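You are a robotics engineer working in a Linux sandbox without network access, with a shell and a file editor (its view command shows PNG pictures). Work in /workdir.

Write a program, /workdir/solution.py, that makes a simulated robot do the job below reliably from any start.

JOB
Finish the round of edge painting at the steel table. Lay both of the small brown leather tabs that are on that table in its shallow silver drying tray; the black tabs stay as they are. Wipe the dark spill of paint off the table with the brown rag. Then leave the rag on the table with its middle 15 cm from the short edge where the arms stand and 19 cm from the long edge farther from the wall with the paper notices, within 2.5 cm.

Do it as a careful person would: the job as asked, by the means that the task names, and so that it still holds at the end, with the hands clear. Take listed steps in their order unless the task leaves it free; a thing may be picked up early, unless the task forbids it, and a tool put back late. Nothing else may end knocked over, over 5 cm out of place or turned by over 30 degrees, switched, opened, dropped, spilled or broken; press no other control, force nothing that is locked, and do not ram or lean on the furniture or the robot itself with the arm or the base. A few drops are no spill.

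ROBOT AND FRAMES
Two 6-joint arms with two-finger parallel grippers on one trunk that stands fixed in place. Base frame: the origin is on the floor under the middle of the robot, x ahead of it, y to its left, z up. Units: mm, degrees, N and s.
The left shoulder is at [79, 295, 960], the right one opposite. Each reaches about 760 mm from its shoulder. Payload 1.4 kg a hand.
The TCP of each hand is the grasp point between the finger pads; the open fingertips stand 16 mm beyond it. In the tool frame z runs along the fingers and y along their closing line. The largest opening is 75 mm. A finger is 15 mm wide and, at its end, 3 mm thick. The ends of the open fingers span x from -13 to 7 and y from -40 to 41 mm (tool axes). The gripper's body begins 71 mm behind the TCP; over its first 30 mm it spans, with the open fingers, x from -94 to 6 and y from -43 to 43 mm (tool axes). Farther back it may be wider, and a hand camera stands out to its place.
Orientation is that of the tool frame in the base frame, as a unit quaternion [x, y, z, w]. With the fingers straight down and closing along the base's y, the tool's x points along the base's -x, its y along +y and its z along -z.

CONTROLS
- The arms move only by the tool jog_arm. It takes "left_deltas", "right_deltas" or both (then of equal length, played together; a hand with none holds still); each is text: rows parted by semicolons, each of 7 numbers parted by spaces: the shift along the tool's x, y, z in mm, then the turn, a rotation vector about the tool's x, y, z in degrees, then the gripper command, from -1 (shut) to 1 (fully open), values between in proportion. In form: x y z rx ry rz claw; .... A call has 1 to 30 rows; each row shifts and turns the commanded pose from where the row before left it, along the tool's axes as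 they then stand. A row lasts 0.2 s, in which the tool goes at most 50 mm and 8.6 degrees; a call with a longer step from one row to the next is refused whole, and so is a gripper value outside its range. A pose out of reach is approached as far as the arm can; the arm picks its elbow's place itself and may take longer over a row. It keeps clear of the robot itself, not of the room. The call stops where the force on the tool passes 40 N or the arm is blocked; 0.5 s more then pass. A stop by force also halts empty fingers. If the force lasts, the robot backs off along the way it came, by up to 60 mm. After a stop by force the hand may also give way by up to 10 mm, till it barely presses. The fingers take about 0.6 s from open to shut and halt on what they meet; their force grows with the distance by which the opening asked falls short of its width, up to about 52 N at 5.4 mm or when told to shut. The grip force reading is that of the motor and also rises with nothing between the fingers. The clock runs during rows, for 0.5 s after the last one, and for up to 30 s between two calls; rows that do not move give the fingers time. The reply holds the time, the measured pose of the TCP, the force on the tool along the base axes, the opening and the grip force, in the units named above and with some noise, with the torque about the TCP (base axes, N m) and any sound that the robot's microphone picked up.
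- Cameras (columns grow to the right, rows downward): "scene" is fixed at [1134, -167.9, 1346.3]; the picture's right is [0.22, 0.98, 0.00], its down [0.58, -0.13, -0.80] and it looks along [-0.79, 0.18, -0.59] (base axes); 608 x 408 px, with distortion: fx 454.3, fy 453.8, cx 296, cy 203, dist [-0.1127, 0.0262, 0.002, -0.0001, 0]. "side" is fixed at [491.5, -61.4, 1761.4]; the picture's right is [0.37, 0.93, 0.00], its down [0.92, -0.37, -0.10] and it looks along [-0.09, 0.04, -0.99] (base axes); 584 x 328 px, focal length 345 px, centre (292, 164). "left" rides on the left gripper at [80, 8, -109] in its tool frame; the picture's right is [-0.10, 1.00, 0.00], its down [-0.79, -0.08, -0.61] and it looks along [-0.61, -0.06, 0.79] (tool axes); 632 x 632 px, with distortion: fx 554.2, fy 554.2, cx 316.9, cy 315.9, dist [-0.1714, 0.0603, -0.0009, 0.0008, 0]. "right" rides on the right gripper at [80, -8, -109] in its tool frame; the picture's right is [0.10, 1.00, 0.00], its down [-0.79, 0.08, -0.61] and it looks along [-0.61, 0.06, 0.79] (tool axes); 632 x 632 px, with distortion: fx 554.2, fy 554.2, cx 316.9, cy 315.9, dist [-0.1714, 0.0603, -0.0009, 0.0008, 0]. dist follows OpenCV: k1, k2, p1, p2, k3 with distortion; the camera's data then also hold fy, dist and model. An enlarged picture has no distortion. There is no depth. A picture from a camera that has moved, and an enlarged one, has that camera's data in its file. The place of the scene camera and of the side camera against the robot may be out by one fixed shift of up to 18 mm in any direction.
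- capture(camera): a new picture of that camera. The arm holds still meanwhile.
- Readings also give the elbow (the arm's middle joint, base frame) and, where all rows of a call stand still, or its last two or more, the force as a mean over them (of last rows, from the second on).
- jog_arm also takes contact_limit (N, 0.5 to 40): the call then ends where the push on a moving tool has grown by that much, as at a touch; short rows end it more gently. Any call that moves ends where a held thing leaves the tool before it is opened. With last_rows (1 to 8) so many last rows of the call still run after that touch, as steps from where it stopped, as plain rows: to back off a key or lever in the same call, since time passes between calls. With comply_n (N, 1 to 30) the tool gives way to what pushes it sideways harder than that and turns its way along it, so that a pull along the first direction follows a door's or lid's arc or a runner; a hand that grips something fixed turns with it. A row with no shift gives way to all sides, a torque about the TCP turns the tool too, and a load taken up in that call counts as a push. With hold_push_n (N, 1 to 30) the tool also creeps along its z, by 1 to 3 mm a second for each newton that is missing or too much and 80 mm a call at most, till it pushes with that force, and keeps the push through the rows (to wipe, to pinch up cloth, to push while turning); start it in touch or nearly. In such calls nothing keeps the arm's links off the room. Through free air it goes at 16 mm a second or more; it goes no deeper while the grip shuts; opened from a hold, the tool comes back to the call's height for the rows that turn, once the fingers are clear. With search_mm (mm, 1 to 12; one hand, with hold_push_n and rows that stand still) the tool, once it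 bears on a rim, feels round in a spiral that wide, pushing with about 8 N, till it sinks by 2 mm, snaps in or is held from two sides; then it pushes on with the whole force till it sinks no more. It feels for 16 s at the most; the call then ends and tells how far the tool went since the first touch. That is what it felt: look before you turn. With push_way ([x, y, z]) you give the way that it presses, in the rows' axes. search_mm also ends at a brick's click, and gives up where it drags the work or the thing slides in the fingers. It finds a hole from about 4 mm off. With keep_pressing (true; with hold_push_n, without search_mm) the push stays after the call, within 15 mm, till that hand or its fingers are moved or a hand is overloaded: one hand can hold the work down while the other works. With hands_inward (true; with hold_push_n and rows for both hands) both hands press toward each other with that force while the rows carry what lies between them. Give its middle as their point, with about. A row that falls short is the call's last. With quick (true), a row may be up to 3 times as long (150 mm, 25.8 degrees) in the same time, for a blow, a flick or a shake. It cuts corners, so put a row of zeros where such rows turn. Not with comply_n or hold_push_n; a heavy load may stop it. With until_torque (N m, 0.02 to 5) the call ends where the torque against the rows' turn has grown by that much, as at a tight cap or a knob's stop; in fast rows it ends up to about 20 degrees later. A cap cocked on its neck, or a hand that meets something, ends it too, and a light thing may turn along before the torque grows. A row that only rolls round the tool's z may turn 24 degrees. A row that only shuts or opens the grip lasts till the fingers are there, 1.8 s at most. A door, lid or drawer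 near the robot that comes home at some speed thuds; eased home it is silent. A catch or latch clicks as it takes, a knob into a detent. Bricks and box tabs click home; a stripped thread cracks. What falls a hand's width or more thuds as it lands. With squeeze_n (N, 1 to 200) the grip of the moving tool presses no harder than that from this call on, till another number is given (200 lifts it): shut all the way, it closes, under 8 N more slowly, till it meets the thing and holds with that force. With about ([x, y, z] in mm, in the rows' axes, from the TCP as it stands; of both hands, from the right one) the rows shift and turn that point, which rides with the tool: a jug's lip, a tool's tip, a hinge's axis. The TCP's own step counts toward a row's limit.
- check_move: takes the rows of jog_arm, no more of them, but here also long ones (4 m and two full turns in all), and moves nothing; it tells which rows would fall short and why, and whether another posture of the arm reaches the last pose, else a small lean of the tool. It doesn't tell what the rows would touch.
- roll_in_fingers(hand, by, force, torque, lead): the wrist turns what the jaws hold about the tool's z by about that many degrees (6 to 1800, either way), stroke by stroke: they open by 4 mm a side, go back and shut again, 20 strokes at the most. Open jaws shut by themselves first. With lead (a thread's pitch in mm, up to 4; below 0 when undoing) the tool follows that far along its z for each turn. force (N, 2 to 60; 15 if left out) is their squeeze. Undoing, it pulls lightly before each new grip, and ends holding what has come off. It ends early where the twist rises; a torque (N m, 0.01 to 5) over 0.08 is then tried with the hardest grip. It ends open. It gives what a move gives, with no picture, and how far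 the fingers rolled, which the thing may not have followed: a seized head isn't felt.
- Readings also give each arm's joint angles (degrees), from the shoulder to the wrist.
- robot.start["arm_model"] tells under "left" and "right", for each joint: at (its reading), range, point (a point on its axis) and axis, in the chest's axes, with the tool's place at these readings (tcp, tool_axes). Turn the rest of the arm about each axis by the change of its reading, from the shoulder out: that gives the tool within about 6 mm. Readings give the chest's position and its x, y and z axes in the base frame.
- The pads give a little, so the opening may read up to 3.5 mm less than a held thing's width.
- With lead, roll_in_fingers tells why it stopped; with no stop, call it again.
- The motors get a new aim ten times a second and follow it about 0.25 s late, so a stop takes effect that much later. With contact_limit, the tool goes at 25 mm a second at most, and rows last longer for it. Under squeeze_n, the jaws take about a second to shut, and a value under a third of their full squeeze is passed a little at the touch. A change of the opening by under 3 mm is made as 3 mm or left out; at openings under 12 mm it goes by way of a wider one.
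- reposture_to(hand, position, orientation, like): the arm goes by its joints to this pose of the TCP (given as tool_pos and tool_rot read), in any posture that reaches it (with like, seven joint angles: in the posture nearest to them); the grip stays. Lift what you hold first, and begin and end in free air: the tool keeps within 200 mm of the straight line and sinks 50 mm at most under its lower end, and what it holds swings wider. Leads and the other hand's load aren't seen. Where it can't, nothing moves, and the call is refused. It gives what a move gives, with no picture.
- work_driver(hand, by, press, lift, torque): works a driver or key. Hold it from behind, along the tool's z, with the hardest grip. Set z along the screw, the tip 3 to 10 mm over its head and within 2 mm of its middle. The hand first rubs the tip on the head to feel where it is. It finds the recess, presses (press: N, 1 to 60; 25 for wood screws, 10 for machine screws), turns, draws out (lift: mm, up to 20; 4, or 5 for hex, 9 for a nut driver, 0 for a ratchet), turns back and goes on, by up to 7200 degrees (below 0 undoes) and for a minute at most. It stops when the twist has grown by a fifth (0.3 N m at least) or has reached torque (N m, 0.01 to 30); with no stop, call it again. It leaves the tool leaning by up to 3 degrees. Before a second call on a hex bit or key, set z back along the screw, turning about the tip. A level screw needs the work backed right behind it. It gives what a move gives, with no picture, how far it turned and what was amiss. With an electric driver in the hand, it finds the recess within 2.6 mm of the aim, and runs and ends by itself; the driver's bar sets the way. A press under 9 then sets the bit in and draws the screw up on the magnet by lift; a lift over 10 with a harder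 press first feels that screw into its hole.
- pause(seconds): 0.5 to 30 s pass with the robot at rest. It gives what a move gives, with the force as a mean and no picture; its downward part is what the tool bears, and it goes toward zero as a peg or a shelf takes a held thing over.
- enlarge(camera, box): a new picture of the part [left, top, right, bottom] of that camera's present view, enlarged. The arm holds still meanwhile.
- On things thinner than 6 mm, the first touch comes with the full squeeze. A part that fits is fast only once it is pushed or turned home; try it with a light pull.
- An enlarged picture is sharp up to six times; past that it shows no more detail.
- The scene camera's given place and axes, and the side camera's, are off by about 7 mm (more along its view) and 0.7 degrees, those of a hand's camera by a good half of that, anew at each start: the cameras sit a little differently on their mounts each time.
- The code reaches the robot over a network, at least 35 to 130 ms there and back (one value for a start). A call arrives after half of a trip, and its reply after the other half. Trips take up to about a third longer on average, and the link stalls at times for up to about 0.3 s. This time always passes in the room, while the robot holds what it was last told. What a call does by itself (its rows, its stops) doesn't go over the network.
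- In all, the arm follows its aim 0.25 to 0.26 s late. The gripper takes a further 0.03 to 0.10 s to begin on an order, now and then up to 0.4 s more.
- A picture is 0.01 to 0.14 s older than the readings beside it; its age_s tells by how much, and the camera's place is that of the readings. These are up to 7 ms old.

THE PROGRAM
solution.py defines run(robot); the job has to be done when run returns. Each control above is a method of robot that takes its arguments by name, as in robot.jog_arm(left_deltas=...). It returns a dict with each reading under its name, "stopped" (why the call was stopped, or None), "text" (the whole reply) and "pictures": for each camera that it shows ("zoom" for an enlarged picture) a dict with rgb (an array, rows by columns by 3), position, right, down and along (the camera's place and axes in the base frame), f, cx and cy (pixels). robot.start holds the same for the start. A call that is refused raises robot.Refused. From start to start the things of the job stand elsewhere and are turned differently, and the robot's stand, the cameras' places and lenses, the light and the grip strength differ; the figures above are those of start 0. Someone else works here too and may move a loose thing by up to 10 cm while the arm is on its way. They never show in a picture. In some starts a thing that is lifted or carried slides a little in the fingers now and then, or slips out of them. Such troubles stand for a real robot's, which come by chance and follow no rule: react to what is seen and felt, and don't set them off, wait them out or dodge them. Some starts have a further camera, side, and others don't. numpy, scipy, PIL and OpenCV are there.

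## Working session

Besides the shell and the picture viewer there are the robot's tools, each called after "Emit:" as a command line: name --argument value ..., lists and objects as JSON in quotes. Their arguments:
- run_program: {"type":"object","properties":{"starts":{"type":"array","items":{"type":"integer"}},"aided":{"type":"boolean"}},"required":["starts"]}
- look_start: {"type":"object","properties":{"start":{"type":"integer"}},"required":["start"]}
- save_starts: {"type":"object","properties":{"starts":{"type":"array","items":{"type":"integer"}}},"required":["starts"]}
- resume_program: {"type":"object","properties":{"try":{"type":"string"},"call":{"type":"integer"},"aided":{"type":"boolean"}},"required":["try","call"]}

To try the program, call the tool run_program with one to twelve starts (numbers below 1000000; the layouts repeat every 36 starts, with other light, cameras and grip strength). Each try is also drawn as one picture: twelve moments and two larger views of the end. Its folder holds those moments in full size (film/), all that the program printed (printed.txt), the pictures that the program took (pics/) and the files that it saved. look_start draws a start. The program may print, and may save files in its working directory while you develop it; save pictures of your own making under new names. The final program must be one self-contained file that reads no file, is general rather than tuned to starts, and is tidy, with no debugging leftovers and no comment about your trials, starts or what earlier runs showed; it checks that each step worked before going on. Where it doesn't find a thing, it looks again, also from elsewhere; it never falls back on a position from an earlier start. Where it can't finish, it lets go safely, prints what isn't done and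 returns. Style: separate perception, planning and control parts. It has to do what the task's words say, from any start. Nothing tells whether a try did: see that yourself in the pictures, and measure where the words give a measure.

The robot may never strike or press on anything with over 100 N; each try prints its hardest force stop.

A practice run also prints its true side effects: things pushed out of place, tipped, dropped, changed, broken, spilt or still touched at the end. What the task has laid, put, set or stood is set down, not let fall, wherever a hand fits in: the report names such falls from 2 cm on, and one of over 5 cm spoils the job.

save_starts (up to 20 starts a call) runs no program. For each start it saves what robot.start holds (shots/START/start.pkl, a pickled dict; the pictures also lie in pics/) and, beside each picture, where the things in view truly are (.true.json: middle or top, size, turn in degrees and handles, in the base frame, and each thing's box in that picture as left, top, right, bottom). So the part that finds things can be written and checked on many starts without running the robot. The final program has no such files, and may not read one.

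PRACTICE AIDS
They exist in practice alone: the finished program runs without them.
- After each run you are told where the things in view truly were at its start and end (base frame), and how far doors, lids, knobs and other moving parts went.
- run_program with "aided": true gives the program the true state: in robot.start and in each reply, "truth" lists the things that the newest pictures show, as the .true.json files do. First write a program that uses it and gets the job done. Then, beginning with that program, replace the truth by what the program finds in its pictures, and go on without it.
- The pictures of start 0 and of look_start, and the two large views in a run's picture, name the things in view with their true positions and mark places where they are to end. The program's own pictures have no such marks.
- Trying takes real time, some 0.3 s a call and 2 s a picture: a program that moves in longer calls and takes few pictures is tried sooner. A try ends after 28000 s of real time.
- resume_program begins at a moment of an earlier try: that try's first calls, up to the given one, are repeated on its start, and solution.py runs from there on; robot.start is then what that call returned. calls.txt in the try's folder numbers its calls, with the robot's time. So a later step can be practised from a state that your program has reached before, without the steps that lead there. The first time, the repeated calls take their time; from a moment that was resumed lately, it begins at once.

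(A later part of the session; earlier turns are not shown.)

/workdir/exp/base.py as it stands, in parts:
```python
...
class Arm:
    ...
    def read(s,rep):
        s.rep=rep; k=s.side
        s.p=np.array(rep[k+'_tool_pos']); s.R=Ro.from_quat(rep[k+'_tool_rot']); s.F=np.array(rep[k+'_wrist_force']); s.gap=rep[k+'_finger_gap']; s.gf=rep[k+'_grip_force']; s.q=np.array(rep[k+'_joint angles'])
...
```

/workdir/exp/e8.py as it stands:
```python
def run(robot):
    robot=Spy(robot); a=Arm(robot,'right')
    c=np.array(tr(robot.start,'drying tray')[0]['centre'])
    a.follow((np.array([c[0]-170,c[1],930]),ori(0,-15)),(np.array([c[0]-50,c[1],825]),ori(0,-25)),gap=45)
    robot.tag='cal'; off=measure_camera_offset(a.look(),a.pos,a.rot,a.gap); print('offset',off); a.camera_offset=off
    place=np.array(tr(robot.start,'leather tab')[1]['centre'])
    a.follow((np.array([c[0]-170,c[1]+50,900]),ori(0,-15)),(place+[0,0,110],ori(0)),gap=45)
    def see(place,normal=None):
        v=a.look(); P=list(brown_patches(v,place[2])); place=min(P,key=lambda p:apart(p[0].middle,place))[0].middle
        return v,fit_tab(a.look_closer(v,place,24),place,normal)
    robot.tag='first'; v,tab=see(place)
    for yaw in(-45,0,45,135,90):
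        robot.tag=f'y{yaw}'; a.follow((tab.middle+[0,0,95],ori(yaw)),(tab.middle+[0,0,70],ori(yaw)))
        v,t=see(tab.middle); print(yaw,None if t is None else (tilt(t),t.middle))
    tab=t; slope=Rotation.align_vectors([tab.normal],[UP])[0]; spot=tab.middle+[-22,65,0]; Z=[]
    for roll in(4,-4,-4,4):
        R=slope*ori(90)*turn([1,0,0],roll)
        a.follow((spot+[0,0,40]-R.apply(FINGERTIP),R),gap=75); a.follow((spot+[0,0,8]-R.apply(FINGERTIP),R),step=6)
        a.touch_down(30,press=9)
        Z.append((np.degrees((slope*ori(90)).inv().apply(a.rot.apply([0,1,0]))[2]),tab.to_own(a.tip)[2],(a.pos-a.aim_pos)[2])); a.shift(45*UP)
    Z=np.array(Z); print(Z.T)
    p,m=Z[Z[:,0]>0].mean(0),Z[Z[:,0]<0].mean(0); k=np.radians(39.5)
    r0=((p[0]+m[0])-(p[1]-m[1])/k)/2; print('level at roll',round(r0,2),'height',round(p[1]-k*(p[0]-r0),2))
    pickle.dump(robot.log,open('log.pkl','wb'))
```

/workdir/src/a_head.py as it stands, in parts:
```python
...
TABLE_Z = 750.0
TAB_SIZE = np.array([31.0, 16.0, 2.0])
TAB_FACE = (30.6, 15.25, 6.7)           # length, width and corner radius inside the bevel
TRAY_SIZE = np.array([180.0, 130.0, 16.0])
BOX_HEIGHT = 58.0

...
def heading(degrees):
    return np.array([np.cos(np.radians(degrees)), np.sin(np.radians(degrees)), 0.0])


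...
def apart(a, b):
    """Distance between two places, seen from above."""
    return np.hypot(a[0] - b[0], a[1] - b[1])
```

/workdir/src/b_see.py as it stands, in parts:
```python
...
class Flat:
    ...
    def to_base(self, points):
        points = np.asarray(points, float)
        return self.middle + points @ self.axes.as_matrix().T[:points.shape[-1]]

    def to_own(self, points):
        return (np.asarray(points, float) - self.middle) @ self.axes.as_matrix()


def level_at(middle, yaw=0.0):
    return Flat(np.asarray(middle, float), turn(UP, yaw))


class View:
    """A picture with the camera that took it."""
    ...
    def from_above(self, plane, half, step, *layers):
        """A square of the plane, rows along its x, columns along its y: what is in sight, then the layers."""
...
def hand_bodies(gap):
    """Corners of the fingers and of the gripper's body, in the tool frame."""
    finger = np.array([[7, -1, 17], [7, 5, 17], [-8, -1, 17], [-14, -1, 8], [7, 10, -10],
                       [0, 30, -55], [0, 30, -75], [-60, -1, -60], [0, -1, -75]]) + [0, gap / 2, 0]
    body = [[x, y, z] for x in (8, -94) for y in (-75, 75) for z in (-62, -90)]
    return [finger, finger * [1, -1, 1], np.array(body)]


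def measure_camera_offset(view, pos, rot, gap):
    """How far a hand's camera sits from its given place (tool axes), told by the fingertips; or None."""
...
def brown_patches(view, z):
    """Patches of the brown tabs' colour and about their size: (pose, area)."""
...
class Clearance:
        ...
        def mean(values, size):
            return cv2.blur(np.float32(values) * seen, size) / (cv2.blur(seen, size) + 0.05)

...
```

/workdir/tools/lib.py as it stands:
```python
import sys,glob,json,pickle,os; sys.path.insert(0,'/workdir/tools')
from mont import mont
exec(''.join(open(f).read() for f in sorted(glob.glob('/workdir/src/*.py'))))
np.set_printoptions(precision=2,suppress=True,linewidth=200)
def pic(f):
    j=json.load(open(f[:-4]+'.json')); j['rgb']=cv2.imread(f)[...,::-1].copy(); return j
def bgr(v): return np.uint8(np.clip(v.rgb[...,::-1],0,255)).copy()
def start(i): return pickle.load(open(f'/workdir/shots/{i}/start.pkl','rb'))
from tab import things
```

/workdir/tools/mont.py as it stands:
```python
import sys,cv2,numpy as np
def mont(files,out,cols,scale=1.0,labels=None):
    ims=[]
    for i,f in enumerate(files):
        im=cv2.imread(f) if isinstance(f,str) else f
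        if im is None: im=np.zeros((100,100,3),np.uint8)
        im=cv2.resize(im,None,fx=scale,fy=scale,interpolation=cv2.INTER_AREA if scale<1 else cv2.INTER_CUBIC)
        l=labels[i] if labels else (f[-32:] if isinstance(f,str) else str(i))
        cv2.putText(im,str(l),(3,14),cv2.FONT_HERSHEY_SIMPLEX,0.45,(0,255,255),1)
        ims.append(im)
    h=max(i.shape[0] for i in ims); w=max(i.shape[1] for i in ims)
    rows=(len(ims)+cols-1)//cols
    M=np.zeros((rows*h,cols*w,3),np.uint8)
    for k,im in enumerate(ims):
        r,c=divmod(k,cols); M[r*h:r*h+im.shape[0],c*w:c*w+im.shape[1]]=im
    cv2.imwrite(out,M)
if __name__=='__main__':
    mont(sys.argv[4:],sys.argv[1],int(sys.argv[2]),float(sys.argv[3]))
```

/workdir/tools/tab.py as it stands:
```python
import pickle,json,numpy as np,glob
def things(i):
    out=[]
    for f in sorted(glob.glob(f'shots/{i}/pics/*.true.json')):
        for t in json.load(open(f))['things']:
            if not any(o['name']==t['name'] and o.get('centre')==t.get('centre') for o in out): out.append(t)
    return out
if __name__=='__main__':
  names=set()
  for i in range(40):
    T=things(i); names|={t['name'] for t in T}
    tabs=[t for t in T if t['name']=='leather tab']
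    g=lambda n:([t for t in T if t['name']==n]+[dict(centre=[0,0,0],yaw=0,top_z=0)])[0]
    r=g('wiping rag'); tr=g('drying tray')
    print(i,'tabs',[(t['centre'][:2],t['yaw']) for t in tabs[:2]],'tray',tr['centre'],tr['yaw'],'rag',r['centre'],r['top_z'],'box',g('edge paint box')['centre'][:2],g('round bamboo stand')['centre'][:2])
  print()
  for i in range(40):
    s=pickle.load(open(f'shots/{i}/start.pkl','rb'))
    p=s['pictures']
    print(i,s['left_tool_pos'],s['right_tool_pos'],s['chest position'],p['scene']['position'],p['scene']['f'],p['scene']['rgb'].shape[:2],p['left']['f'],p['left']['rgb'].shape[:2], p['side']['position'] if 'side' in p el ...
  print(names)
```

```bash
cd /workdir; sed -i 's/TAB_FACE = (30.6, 15.25, 6.7)/TAB_FACE = (31.1, 14.98, 6.7)/' src/a_head.py; cat >> src/b_see.py <<'E'
@dataclass
class Rag:
    middle: np.ndarray
    outline: np.ndarray
    area: float
    whole: bool         # nothing of it is hidden or cut off


def find_rag(view, near, reach):
    """The largest dull brown patch of a rag's size within reach of a place; or None."""
    step, half = 2.0, reach + 130.0
    plane = level_at([near[0], near[1], TABLE_Z + RAG_HEIGHT])
    in_sight, red, yellow, grey = view.from_above(plane, half, step, view.red, view.yellow, view.grey)
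    disc = cv2.getStructuringElement(cv2.MORPH_ELLIPSE, (13, 13))
    mask = np.uint8(in_sight & (red > 0.075) & (red < 0.4) & (grey < 190))
    mask = cv2.morphologyEx(cv2.morphologyEx(mask, cv2.MORPH_CLOSE, np.ones((3, 3), np.uint8)), cv2.MORPH_OPEN, disc)
    rags = []
    for outline in cv2.findContours(mask, cv2.RETR_EXTERNAL, cv2.CHAIN_APPROX_NONE)[0]:
        inside = cv2.drawContours(np.zeros_like(mask), [outline], 0, 1, -1)
        area = inside.sum() * step ** 2
        middle = plane.to_base(np.argwhere(inside).mean(axis=0) * step - half)
        dull = np.median(yellow[inside > 0]) < 0.6 * np.median(red[inside > 0]) < 0.17
        if dull and 4000 < area < 45000 and apart(middle, near) < reach:
            whole = in_sight[cv2.dilate(inside, np.ones((5, 5), np.uint8)) > 0].all()
            rags.append(Rag(middle, plane.to_base(outline[:, 0, ::-1] * step - half), area, whole))
    return max(rags, key=lambda rag: rag.area, default=None)


def find_table_edge(view, inside, way):
    """The first long straight edge met from a place on the table along a bearing: (normal, distance); or None."""
    step, half = 1.5, 480.0
    plane = level_at([inside[0], inside[1], TABLE_Z], way)
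    in_sight, logs = view.from_above(plane, half, step, np.log(cv2.GaussianBlur(view.grey, (0, 0), 0.8) + 20))
    across, along = (np.abs(slope) for slope in np.gradient(cv2.GaussianBlur(logs, (0, 0), 0.7)))
    crest = (across >= np.roll(across, 1, 0)) & (across > np.roll(across, -1, 0))
    out, side = (np.argwhere(in_sight & crest & (across > 0.015 + 3 * along)) * step - half).T
    ahead = (out > 60) & (np.abs(side) < 260)
    out, side = out[ahead], side[ahead]
    slants = np.radians(np.arange(-7, 7.1, 0.25))
    votes = np.array([np.histogram(out * np.cos(a) + side * np.sin(a), np.arange(0, half, step))[0] for a in slants])
    length = cv2.blur(np.float32(votes), (2, 1)) * 2 * step
    enough = np.flatnonzero(length.max(axis=0) > max(170.0, 0.5 * length.max()))
    if not len(enough):
        return None
    window = length[:, enough[0]:enough[0] + 6]
    slant, offset = np.unravel_index(window.argmax(), window.shape)
    return heading(way + np.degrees(slants[slant])), (enough[0] + offset) * step


E
sed -i 's/^BOX_HEIGHT = 58.0/BOX_HEIGHT = 58.0\nRAG_HEIGHT = 12.0/' src/a_head.py
cat > /tmp/v2.py <<'E'
exec(open('tools/lib.py').read())
for cam in('scene','side','left'):
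  out=[];E=[]
  for i in range(0,40):
    r=start(i); hid=()
    if cam=='left':
        R=Rotation.from_quat(r['left_tool_rot']); hid=[r['left_tool_pos']+R.apply(b) for b in hand_bodies(75)]
    v=View(r['pictures'][cam],hidden=hid); c=np.array([t for t in things(i) if t['name']=='wiping rag'][0]['centre'])
    g=find_rag(v,[480,100],330)
    if g is None: out.append(f'{i}:None'); continue
    a=find_table_edge(v,g.middle,180); b=find_table_edge(v,g.middle,90)
    e=[np.nan if a is None else a[1]-136,np.nan if b is None else 317-b[1]]
    out.append(f"{i}:{np.int32((g.middle-c)[:2])}{g.area/1000:.0f}{'w' if g.whole else ''} {e[0]:.0f},{e[1]:.0f}")
    if g.whole: E.append(e)
  print(cam,' | '.join(out),np.nanmedian(E,0),np.nanstd(E,0))
E
python3 /tmp/v2.py
```

```text
scene 0:[-2 -8]21w 5,-12 | 1:[-11 -18]17w 5,nan | 2:[10 16]22w 6,-12 | 3:[ -3 -13]20w 5,-7 | 4:[-5 -3]17w -1,nan | 5:[11  5]17w 2,nan | 6:[  2 -30]19w -1,4 | 7:[7 7]19w 0,-2 | 8:[-22   0]17w -1,nan | 9:[-2  0]21w 2,-4 | 10:[13  0]20w 2,-4 | 11:[ 11 -21]18w 6,-7 | 12:[-9 16]21w 6,-8 | 13:[ 14 -16]20w 4,-2 | 14:[-4 12]18w 6,-7 | 15:[-3 -4]22w -1,-10 | 16:[11 -6]18w -1,-1 | 17:[ 0 -6]17w -1,nan | 18:[-19  15]20w 5,-16 | 19:[-22  -4]18w 5,nan | 20:[ -2 -40]20w 0,2 | 21:[-9 -8]22w 5,-12 | 22:[-13   5]20w 5,-13 | 23:[-26  13]21w 5,-13 | 24:[  6 -11]17w -2,-2 | 25:[  5 -18]18w 5,nan | 26:[20 -1]19w 0,0 | 27:[10 -4]19w 0,-4 | 28:[  3 -23]18w 2,-4 | 29:[-27 -13]20w 6,-12 | 30:[ -7 -11]20w -1,-8 | 31:[ -7 -19]20w 4,-8 | 32:[ 15 -15]21w 212,0 | 33:[11  0]18w 0,-1 | 34:[-14 -14]20w 2,-6 | 35:[-5 -3]22w 5,-14 | 36:[ -4 -14]21w 6,-13 | 37:[3 3]16w 2,nan | 38:[3 5]18w 0,-1 | 39:[ 3 -2]20w 4,-10 [ 2.75 -7.  ] [32.79  5.16]
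side 0:[ 6 -9]18w 2,-6 | 1:[-18 -11]15w -2,nan | 2:[11  6]18w 0,nan | 3:[19 -7]19w 2,nan | 4:[-4 10]18w 4,-8 | 5:[22  0]18w 158,-4 | 6:[-15  -6]18w 0,-2 | 7:[4 7]19w 4,-7 | 8:[-17   0]19w 0,-4 | 9:[0 0]18w 0,nan | 10:[ 2 -4]19w 2,-7 | 11:[ 5 -5]19w 4,-8 | 12:[24 18]14w 209,4 | 13:[17 -6]19w 2,-4 | 14:[-2 12]19w 4,nan | 15:[  9 -27]12w 11,-14 | 16:[12 -2]11w 16,nan | 17:[0 0]13w 17,-8 | 18:[1 4]14w 14,nan | 19:[-15 -11]19w 209,-8 | 20:[ -1 -15]18w 210,-7 | 21:[  1 -11]19w 4,-8 | 22:[-9 -9]19w 155,-6 | 23:[ 0 -5]17w 6,nan | 24:[-2 -9]19w 2,-8 | 25:[36  0]11w 29,nan | 26:[13 -2]18w 2,-4 | 27:[  7 -13]18w 4,-6 | 28:[ 18 -12]18w 4,-6 | 29:[ 16 -11]17w 4,nan | 30:[-10   6]19w 156,-7 | 31:[  2 -24]16w 5,nan | 32:[20 -6]17w 5,-6 | 33:[2 1]17w 6,nan | 34:[12 -6]14w 14,nan | 35:[  2 -29]19w 2,-6 | 36:[  7 -16]19w 158,-6 | 37:[-11   5]19w 2,-8 | 38:[4 9]19w -1,-6 | 39:[ 14 -29]13w 0,-22 [ 3.5 -5.5] [67.4   4.22]
left 0:[4 3]16 -6,nan | 1:[  0 -22]19 2,nan | 2:[3 3]16 -8,2 | 3:[ 0 -3]17 nan,nan | 4:[  4 -13]21w 6,nan | 5:[ 5 10]17 -2,nan | 6:[-1 13]19 2,nan | 7:[16  8]14 -6,nan | 8:[ 27 -16]21 8,190 | 9:[8 0]19w -1,nan | 10:[ 16 -12]18 10,nan | 11:[  2 -20]20w 0,nan | 12:[-6 -7]19w -1,nan | 13:[-8  1]18 nan,nan | 14:[-13   5]17 nan,nan | 15:[-7  3]17 nan,nan | 16:[ 8 -1]17 0,nan | 17:[ 7 -6]19 nan,nan | 18:[3 2]18 nan,nan | 19:[10 17]16 6,nan | 20:[15 18]10 8,nan | 21:[-11  30]13 nan,nan | 22:[8 0]18 nan,nan | 23:[-1 -2]18 -1,nan | 24:[-12   8]13 -8,nan | 25:[-23   4]17 -6,nan | 26:[3 4]17 nan,nan | 27:[-17  -9]14 nan,nan | 28:[-6 -2]16 nan,nan | 29:[-12   7]16 nan,nan | 30:[-15   0]16 nan,nan | 31:[16  5]17 4,nan | 32:[-8 -4]16 nan,nan | 33:[-3 -2]18w -2,nan | 34:[ 17 -21]21 8,nan | 35:[ 20 -15]22w 10,nan | 36:[9 8]14 -1,nan | 37:[-13 -10]16 nan,nan | 38:[24 -9]21 8,nan | 39:[1 2]18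 nan,nan [-0.25   nan] [4.42  nan]/tmp/v2.py:15: RuntimeWarning: All-NaN slice encountered
  print(cam,' | '.join(out),np.nanmedian(E,0),np.nanstd(E,0))
numpy/lib/_nanfunctions_impl.py:2015: RuntimeWarning: Degrees of freedom <= 0 for slice.
  var = nanvar(a, axis=axis, dtype=dtype, out=out, ddof=ddof,
```

```bash
cd /workdir; cat > /tmp/v2.py <<'E'
exec(open('tools/lib.py').read())
ims=[];lab=[]
for cam,i in[('scene',k) for k in(0,1,4,18,23,32)]+[('left',k) for k in(1,4,8,11,35,33)]:
    r=start(i); hid=()
    if cam=='left':
        R=Rotation.from_quat(r['left_tool_rot']); hid=[r['left_tool_pos']+R.apply(b) for b in hand_bodies(75)]
    v=View(r['pictures'][cam],hidden=hid); g=find_rag(v,[480,100],330)
    pl=level_at(g.middle+[0,100,0]); s,im,red=v.from_above(pl,260,1.3,v.rgb,v.red); im=np.uint8(im[...,::-1]).copy(); im[~s]//=2
    P=(pl.to_own(g.outline)[:,1::-1]+260)/1.3; cv2.polylines(im,[np.int32(P)],True,(0,255,0))
    ims.append(im); lab.append(f'{cam}{i}')
mont(ims,'view/a.png',4,1,lab)
E
python3 /tmp/v2.py
```

```text
(no output)
```

View /workdir/view/a.png

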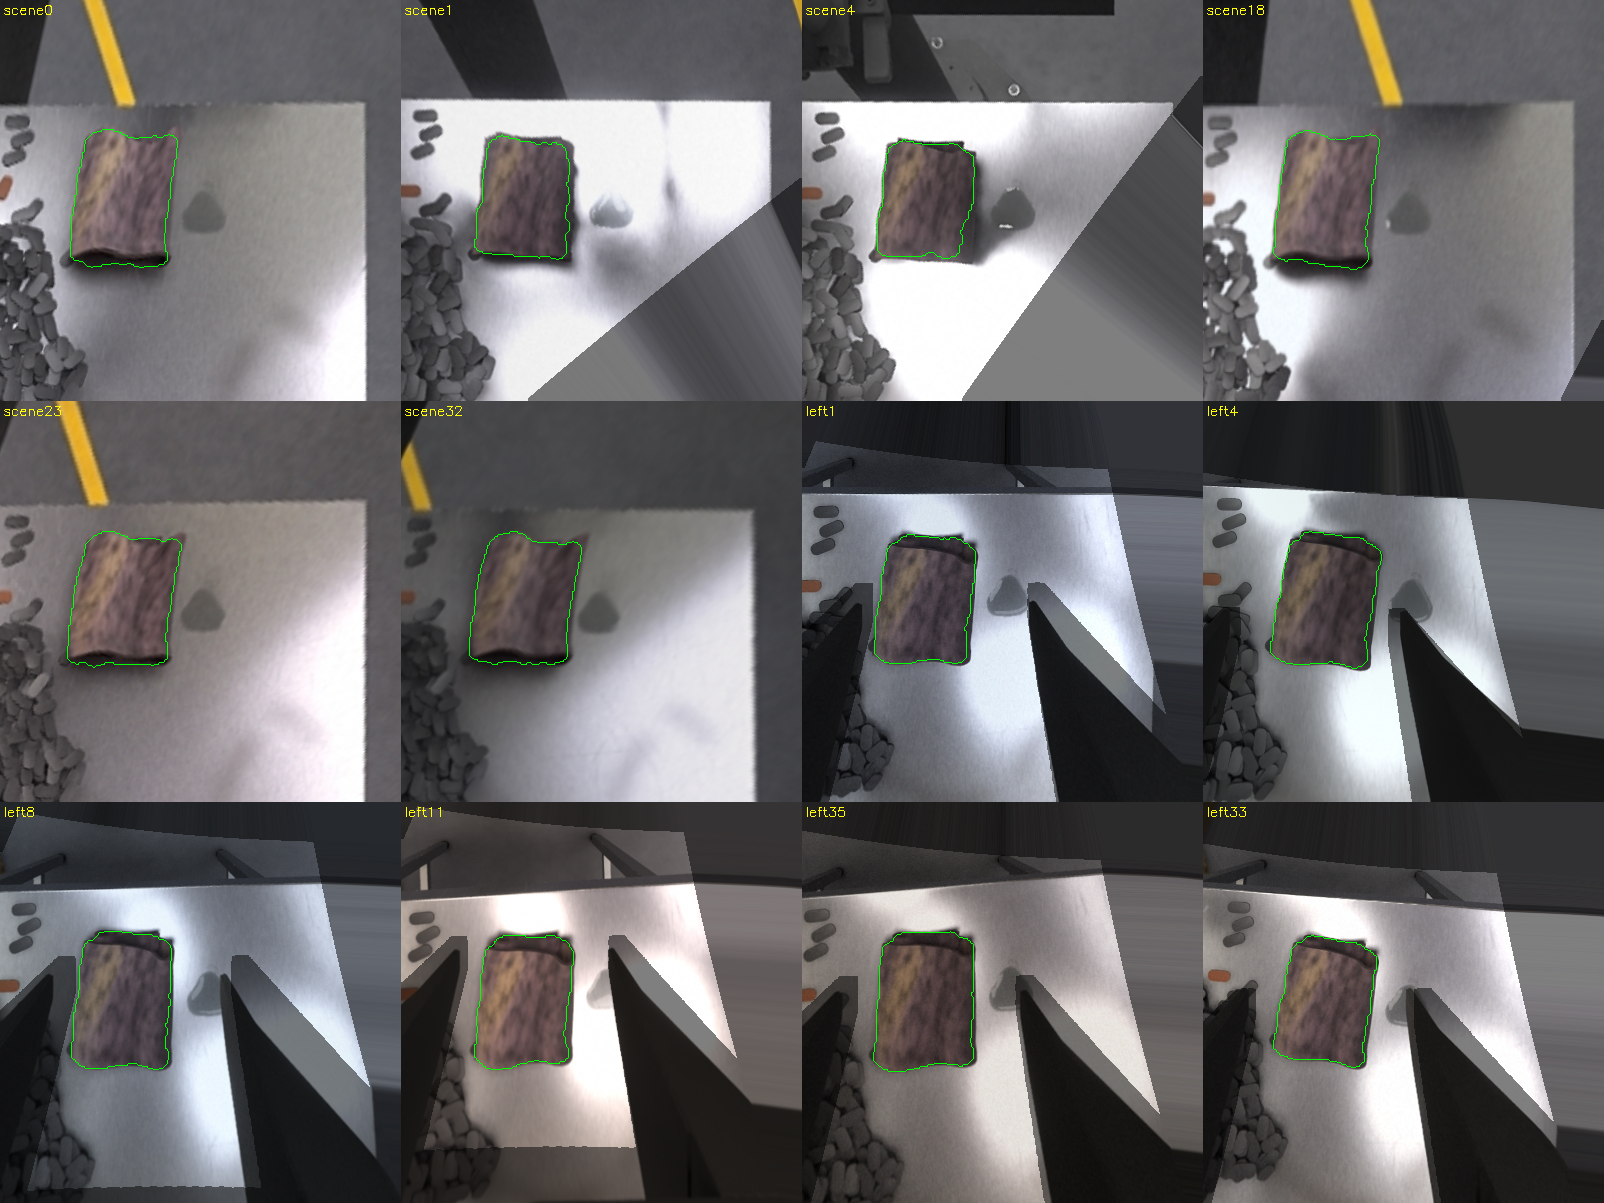

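```bash
cd /workdir; for r in 005 006 007 008; do echo $r $(ls runs/${r}_start0/pics | grep png | tr '\n' ' '); done; cat exp/e3.py; python3 tools/mont.py view/a.png 4 0.62 $(ls runs/008_start0/pics/*left.png | tail -8)
```

```text
005 000_left.png 000_right.png 000_scene.png 000_side.png 004_right.png 007_right.png 009_right.png 011_right.png 014_right.png 016_right.png 018_right.png 020_right.png 024_right.png 027_right.png 030_right.png 032_right.png 035_right.png
006 000_left.png 000_right.png 000_scene.png 000_side.png 002_left.png 006_left.png 007_scene.png 010_left.png 011_scene.png 013_left.png 014_scene.png 016_left.png 017_scene.png 019_left.png 020_scene.png 021_zoom.png
007 000_left.png 000_right.png 000_scene.png 000_side.png 001_zoom.png 011_zoom.png 013_zoom.png 016_zoom.png 017_left.png 019_zoom.png 022_zoom.png 023_left.png 025_zoom.png 028_zoom.png 029_left.png 031_zoom.png 034_zoom.png 035_left.png 038_zoom.png 042_left.png 043_scene.png
008 000_left.png 000_right.png 000_scene.png 000_side.png 002_zoom.png 003_left.png 004_zoom.png 007_zoom.png 009_zoom.png 012_zoom.png
def proj(p,X):
    c=np.array([p['right'],p['down'],p['along']])@(np.array(X,float)-p['position'])
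    return np.array([p['f']*c[0]/c[2]+p['cx'],p['f']*c[1]/c[2]+p['cy']])
def run(robot):
    a=Arm(robot,'left'); sc=robot.start['pictures']['scene']
    def zoom(w=60):
        u=proj(sc,a.p+[0,0,40]); LOG.append(('z',{**a.rep,**robot.enlarge(camera='scene',box=[int(u[0]-w*1.2),int(u[1]-w),int(u[0]+w*1.2),int(u[1]+w)])}))
    a.go([560,230,850],ori(-20),claw=-0.2,hold=2); zoom(); a.snap()
    robot.enlarge(camera='left',box=[210,190,420,400])
    a.go([560,230,850],ori(70),hold=2); zoom()
    a.go([560,230,850],ori(70,-45),hold=2); zoom()
    a.go([560,230,850],ori(-20,-45),hold=2); zoom()
    dump()
```

View /workdir/view/a.png

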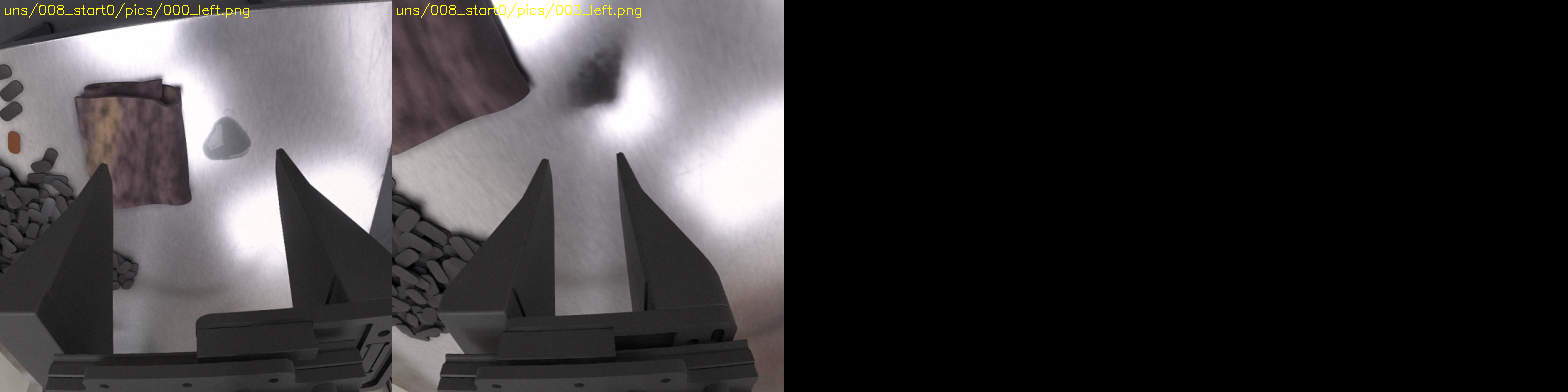

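```bash
cd /workdir; cat exp/e2.py; python3 tools/mont.py view/a.png 4 0.62 runs/007_start0/pics/{001_zoom,013_zoom,019_zoom,025_zoom,031_zoom,034_zoom,038_zoom,017_left}.png runs/006_start0/pics/{010,013,016,019}_left.png
```

```text
def run(robot):
    a=Arm(robot,'left')
    def zoom():
        robot.enlarge(camera='scene',box=[365,180,465,250])
    zoom()
    a.go([436,143,860],ori(),claw=0.6,hold=2)
    a.go([436,143,815],hold=1)
    touch(a,750,6)
    a.jog([[0]*6+[a.claw]]*5,hold_push_n=8); a.show('push')
    a.claw=-1
    a.jog([[0]*6+[-1]]*8,hold_push_n=8); a.show('pinch')
    a.jog([[0,10,0,0,0,0,-1]]*23,hold_push_n=8); a.show('drag'); zoom()
    for k in range(4):
        a.jog([[0,-15,0,0,0,0,-1]]*14,hold_push_n=8); a.show('drag'); zoom()
        a.jog([[0,15,0,0,0,0,-1]]*14,hold_push_n=8); a.show('drag'); zoom()
        rag(a.snap('d'))
    robot.pause(seconds=20); zoom()
    a.jog([[0,-10,0,0,0,0,-1]]*10,hold_push_n=8); a.show('drag')
    a.jog([[0,0,-2,0,0,0,-1]]*3+[[0,0,0,0,0,0,0.6]]*3+[[0,0,-20,0,0,0,0.6]]*8); a.show('lift')
    rag(a.snap('f')); a.snap('f','scene')
    dump()
```

View /workdir/view/a.png

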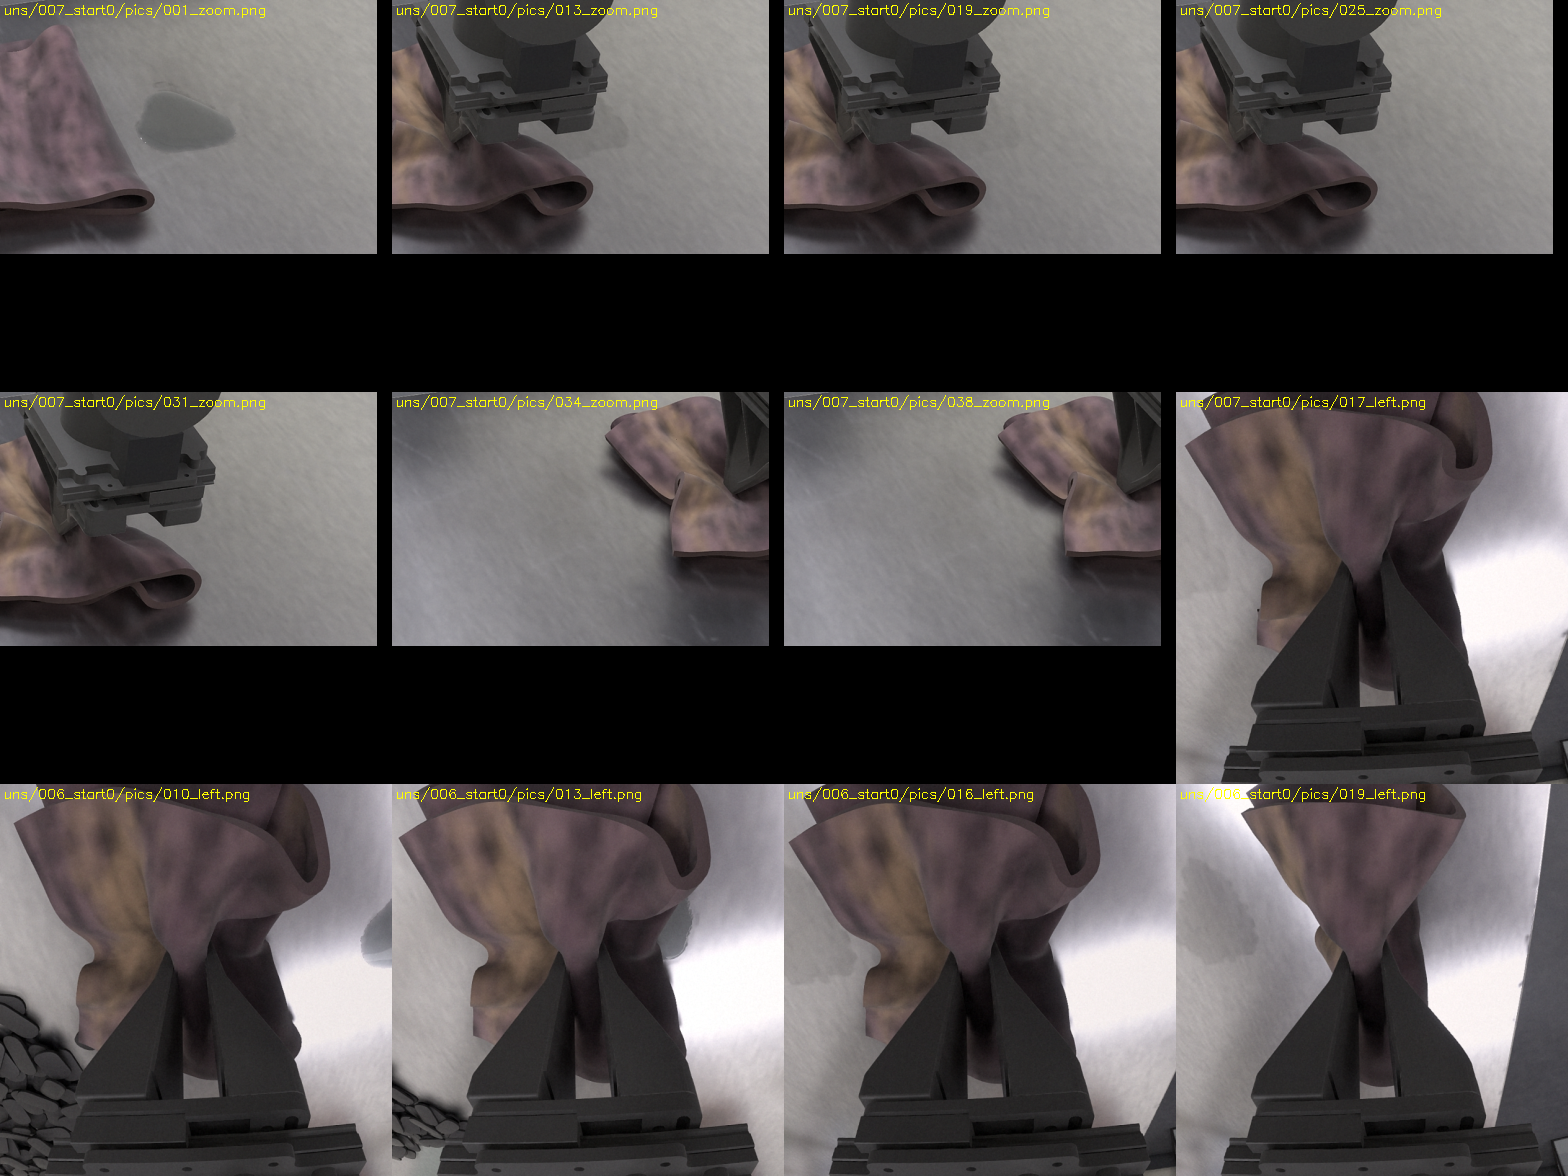

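```bash
cd /workdir; cat >> src/b_see.py <<'E'
@dataclass
class Spill:
    middle: np.ndarray
    outline: np.ndarray
    evidence: float


def find_spill(view, near, reach):
    """A puddle: an even patch on the steel, larger than a tab, with a sharp edge nearly all round; or None."""
    half = reach + 70.0
    plane = level_at([near[0], near[1], TABLE_Z])
    in_sight, logs, red = view.from_above(plane, half, 1.0, np.log(view.grey + 20), view.red)
    fine, coarse = (np.hypot(*np.gradient(cv2.GaussianBlur(logs, (0, 0), s))) for s in (1.0, 3.5))
    if not in_sight.any():
        return None
    edges = np.uint8(fine - coarse > 0.008)
    foreign = cv2.dilate(np.uint8(~in_sight | (np.abs(red) > 0.08)), np.ones((5, 5), np.uint8))
    room = cv2.distanceTransform(1 - (edges | foreign), cv2.DIST_L2, 5)
    peaks = np.argwhere((room > 9) & (room < 45) & (room >= cv2.dilate(room, np.ones((9, 9), np.uint8))))
    ways, radii = np.array([heading(a)[:2] for a in range(0, 360, 8)]), np.arange(1.0, 65.0)
    spills = []
    for peak in peaks[np.linalg.norm(peaks - half, axis=1) < reach]:
        rows, columns = np.int32(np.moveaxis(peak + radii[:, None] * ways[:, None], 2, 0) + 0.5)
        first = (edges | foreign)[rows, columns].argmax(axis=1)
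        each = np.arange(len(ways))
        sharp = (first > 0) & (foreign[rows, columns][each, np.minimum(first + 3, len(radii) - 1)] == 0)
        radius = np.where(first > 0, radii[first] + 1.0, radii[-1])
        steady = sharp & np.roll(sharp, 1) & (np.abs(np.log(radius / np.roll(radius, 1))) < 0.16)
        if steady.mean() > 0.55 and np.median(radius) > 17:
            radius = np.interp(each, each[steady], radius[steady], period=len(ways))
            outline = plane.to_base(peak - half + radius[:, None] * ways)
            spills.append(Spill(np.average(outline, axis=0, weights=radius), outline, steady.mean()))
    return max(spills, key=lambda spill: spill.evidence, default=None)


def stain_left(view, spill):
    """The step in brightness across the spill's former outline, as a share; None where that is out of sight."""
    half = 90.0
    plane = level_at(spill.middle)
    in_sight, logs, red = view.from_above(plane, half, 1.0, np.log(cv2.GaussianBlur(view.grey, (0, 0), 1.0) + 20), view.red)
    bare = cv2.erode(np.uint8(in_sight & (np.abs(red) < 0.08)), np.ones((21, 21), np.uint8))
    line = plane.to_own(spill.outline)[:, :2]
    out = line / np.linalg.norm(line, axis=1, keepdims=True)
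    open_to_view = map_coordinates(bare, (line + half).T, order=0) > 0
    if open_to_view.mean() < 0.7:
        return None
    line, out = line[open_to_view], out[open_to_view]
    shifts = np.stack(np.meshgrid(*[np.arange(-7, 8)] * 2), -1).reshape(-1, 1, 2)

    def rise(distance):
        outer, inner = (map_coordinates(logs, np.moveaxis(line + half + shifts + out * d, 2, 0), order=1)
                        for d in (distance, -distance))
        return outer - inner

    return np.abs(np.median(1.5 * rise(3.0) - 0.5 * rise(9.0), axis=1)).max()


E
cat > /tmp/v2.py <<'E'
exec(open('tools/lib.py').read())
for cam in('scene','left','right'):
  out=[]
  for i in range(0,40):
    r=start(i); hid=();off=0
    if cam in('left','right'):
        R=Rotation.from_quat(r[cam+'_tool_rot']); hid=[r[cam+'_tool_pos']+R.apply(b) for b in hand_bodies(75)]
        o=measure_camera_offset(View(r['pictures'][cam]),np.array(r[cam+'_tool_pos']),R,75)
        if o is not None: off=R.apply(o)
    v=View(r['pictures'][cam],off,hidden=hid); c=np.array([t for t in things(i) if t['name']=='wiping rag'][0]['centre'])+[10,104,0]
    g=find_spill(v,[480,100],400)
    if g is None: out.append(f'{i}:-'); continue
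    sl=stain_left(v,g); s0=stain_left(v,Spill(g.middle+[0,70,0],g.outline+[0,70,0],0))
    out.append(f"{i}:{np.int32((g.middle-c)[:2])}{g.evidence:.2f} {sl and round(sl*100)}/{s0 and round(s0*100,1)}")
  print(cam,' | '.join(out))
for cam in('scene','side','right'):
  out=[]
  for i in range(0,40):
    v=View(start(i)['pictures'][cam]); T=[t['centre'] for t in things(i) if t['name']=='leather tab'][:2]
    P=list(brown_patches(v,752)); good=[round(a) for p,a in P if min(apart(p.middle,t) for t in T)<45]; bad=[(*np.int32(p.middle[:2]).tolist(),round(a)) for p,a in P if min(apart(p.middle,t) for t in T)>=45]
    out.append(f"{i}:{good}{bad if bad else ''}")
  print(cam,' '.join(out).replace(', ',','))
E
python3 /tmp/v2.py
```

```text
scene 0:[-8  1]0.84 9/0.4000000059604645 | 1:[-136 -116]0.62 None/0.8999999761581421 | 2:[  36 -452]0.69 None/4.699999809265137 | 3:[-179 -236]0.84 12/2.4000000953674316 | 4:[-3  2]0.96 20/1.2999999523162842 | 5:[-87 206]0.69 20/None | 6:[ -2 -26]0.91 12/0.5 | 7:[ 120 -500]0.80 11/1.0 | 8:[-357 -107]0.60 16/2.0 | 9:[-5  6]0.82 10/0.5 | 10:[ 195 -470]0.82 20/5.300000190734863 | 11:[  7 -13]0.98 13/0.800000011920929 | 12:[  15 -420]0.71 24/13.300000190734863 | 13:[ 11 -10]0.84 8/0.5 | 14:[-10  19]0.89 14/0.8999999761581421 | 15:[-7  5]0.78 10/0.30000001192092896 | 16:[ 356 -317]1.00 44/0.10000000149011612 | 17:[ 271 -419]0.56 6/8.0 | 18:[ 180 -463]0.80 9/2.700000047683716 | 19:[-23   4]0.98 19/1.0 | 20:[-10 -35]0.71 10/0.4000000059604645 | 21:[  20 -446]0.67 None/8.600000381469727 | 22:[ 110 -511]0.71 11/1.2000000476837158 | 23:[-38  25]0.69 9/0.30000001192092896 | 24:[  0 -10]0.80 16/1.399999976158142 | 25:[-163 -214]0.56 18/2.4000000953674316 | 26:[ 208 -466]0.80 22/9.0 | 27:[ 354 -320]0.93 38/0.30000001192092896 | 28:[ -4 -17]0.91 13/0.6000000238418579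 | 29:[ 321 -361]1.00 32/0.30000001192092896 | 30:[-12  -1]0.89 15/0.30000001192092896 | 31:[-11 -11]0.87 8/0.4000000059604645 | 32:[ 428 -184]1.00 57/0.6000000238418579 | 33:[ 124 -505]0.73 14/1.5 | 34:[-18  -8]0.98 11/0.5 | 35:[-9  6]0.80 10/0.30000001192092896 | 36:[-340 -253]0.82 11/1.600000023841858 | 37:[-331   11]0.87 13/0.8999999761581421 | 38:[ 0 11]0.91 15/1.2000000476837158 | 39:[-181 -288]0.69 4/3.700000047683716
left 0:- | 1:[-126  101]0.62 6/None | 2:- | 3:- | 4:[ 2 -4]0.73 None/1.899999976158142 | 5:[-5 13]0.89 25/1.7999999523162842 | 6:- | 7:[-98 151]0.62 7/None | 8:[ -91 -272]0.60 6/1.7000000476837158 | 9:[0 5]0.71 21/None | 10:[ 12 -11]0.91 25/None | 11:[-179 -220]0.62 6/2.0 | 12:[-15  -2]0.69 None/None | 13:[-9 12]0.91 24/1.399999976158142 | 14:- | 15:- | 16:[16  0]0.89 23/None | 17:[-2  2]0.91 23/1.600000023841858 | 18:[-8 13]0.89 22/1.7000000476837158 | 19:[-8 12]0.82 26/None | 20:[ 2 -7]0.89 30/None | 21:- | 22:[-102 -195]0.58 5/None | 23:- | 24:[-137  112]0.56 7/None | 25:- | 26:[5 6]0.93 21/1.7999999523162842 | 27:- | 28:[-11  -6]0.82 21/None | 29:[-6 12]0.78 23/None | 30:- | 31:[12  3]0.91 24/None | 32:[ 5 -5]0.87 19/None | 33:[262  20]0.58 9/None | 34:[  9 -12]0.71 None/None | 35:[-128  100]0.60 None/None | 36:- | 37:[-5 -9]0.82 22/None | 38:[10 -1]0.67 None/None | 39:[-4  7]0.89 20/1.399999976158142
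right 0:[-175 -358]0.56 21/1.399999976158142 | 1:- | 2:[-111 -252]0.60 18/None | 3:[  28 -183]0.73 None/None | 4:[-109 -258]0.56 7/1.899999976158142 | 5:- | 6:- | 7:- | 8:[-125 -268]0.60 4/3.9000000953674316 | 9:[-134 -327]0.58 15/4.800000190734863 | 10:- | 11:[-185 -221]0.69 25/None | 12:[-187 -183]0.71 22/None | 13:[ -38 -216]0.60 4/None | 14:- | 15:- | 16:[  38 -196]0.64 None/None | 17:[-126 -280]0.56 36/10.899999618530273 | 18:[ 267 -380]0.58 25/16.899999618530273 | 19:- | 20:- | 21:- | 22:[-155 -144]0.56 20/None | 23:- | 24:- | 25:[  -1 -195]0.58 None/None | 26:[  42 -195]0.64 None/None | 27:- | 28:[  16 -189]0.64 None/None | 29:[ -96 -256]0.67 27/2.5 | 30:[-179 -335]0.58 30/3.0 | 31:[ 237 -432]0.56 45/12.899999618530273 | 32:[-115 -207]0.60 5/None | 33:[ -43 -231]0.58 6/None | 34:- | 35:[-135 -216]0.58 5/None | 36:- | 37:[-129 -289]0.56 19/11.199999809265137 | 38:- | 39:-
scene 0:[166,232] 1:[243,259] 2:[218] 3:[196,279] 4:[299,291] 5:[217,254] 6:[245,166] 7:[186] 8:[183,206] 9:[258] 10:[234,210] 11:[] 12:[148,267] 13:[169,236] 14:[] 15:[261,225] 16:[] 17:[198,214] 18:[132,175] 19:[295,317] 20:[198,247] 21:[239] 22:[] 23:[264,187] 24:[222] 25:[187,301] 26:[] 27:[] 28:[] 29:[] 30:[279,271] 31:[158,235] 32:[228] 33:[] 34:[244,304] 35:[288] 36:[168] 37:[139] 38:[] 39:[]
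side 0:[] 1:[188] 2:[228] 3:[127] 4:[] 5:[140,169] 6:[] 7:[] 8:[176,162] 9:[161] 10:[] 11:[] 12:[225] 13:[146,91] 14:[] 15:[] 16:[222] 17:[131,108] 18:[147] 19:[85,161] 20:[] 21:[197] 22:[172,192] 23:[] 24:[186,202] 25:[304] 26:[] 27:[] 28:[] 29:[139,181] 30:[] 31:[244,291] 32:[197,183] 33:[] 34:[128] 35:[183] 36:[83,199] 37:[97] 38:[226] 39:[214,221]
right 0:[399,345] 1:[354,315] 2:[431,348] 3:[426,405] 4:[394,342][(399,-177,81)] 5:[438,378] 6:[] 7:[] 8:[378,331] 9:[398,362][(443,-158,320),(301,-112,89)] 10:[] 11:[326,347] 12:[345,347] 13:[362,377][(292,-175,80)] 14:[] 15:[398,382] 16:[420,404] 17:[335,308] 18:[426,213] 19:[424,405] 20:[409,403][(360,-189,107),(350,-253,176),(353,-210,402)] 21:[341,322] 22:[412,403] 23:[] 24:[417,316][(504,-258,203)] 25:[377,333] 26:[441,420][(448,-251,180)] 27:[400,353][(436,-288,71)] 28:[420,400][(442,-236,75)] 29:[405,311] 30:[326,333][(460,-201,106)] 31:[339,293][(440,-223,430)] 32:[379,362][(465,-237,172)] 33:[424,396] 34:[391,315] 35:[279,292][(314,-173,100)] 36:[388,350][(450,-195,541)] 37:[357,330][(461,-215,262)] 38:[] 39:[383,395][(409,-298,188)]
```

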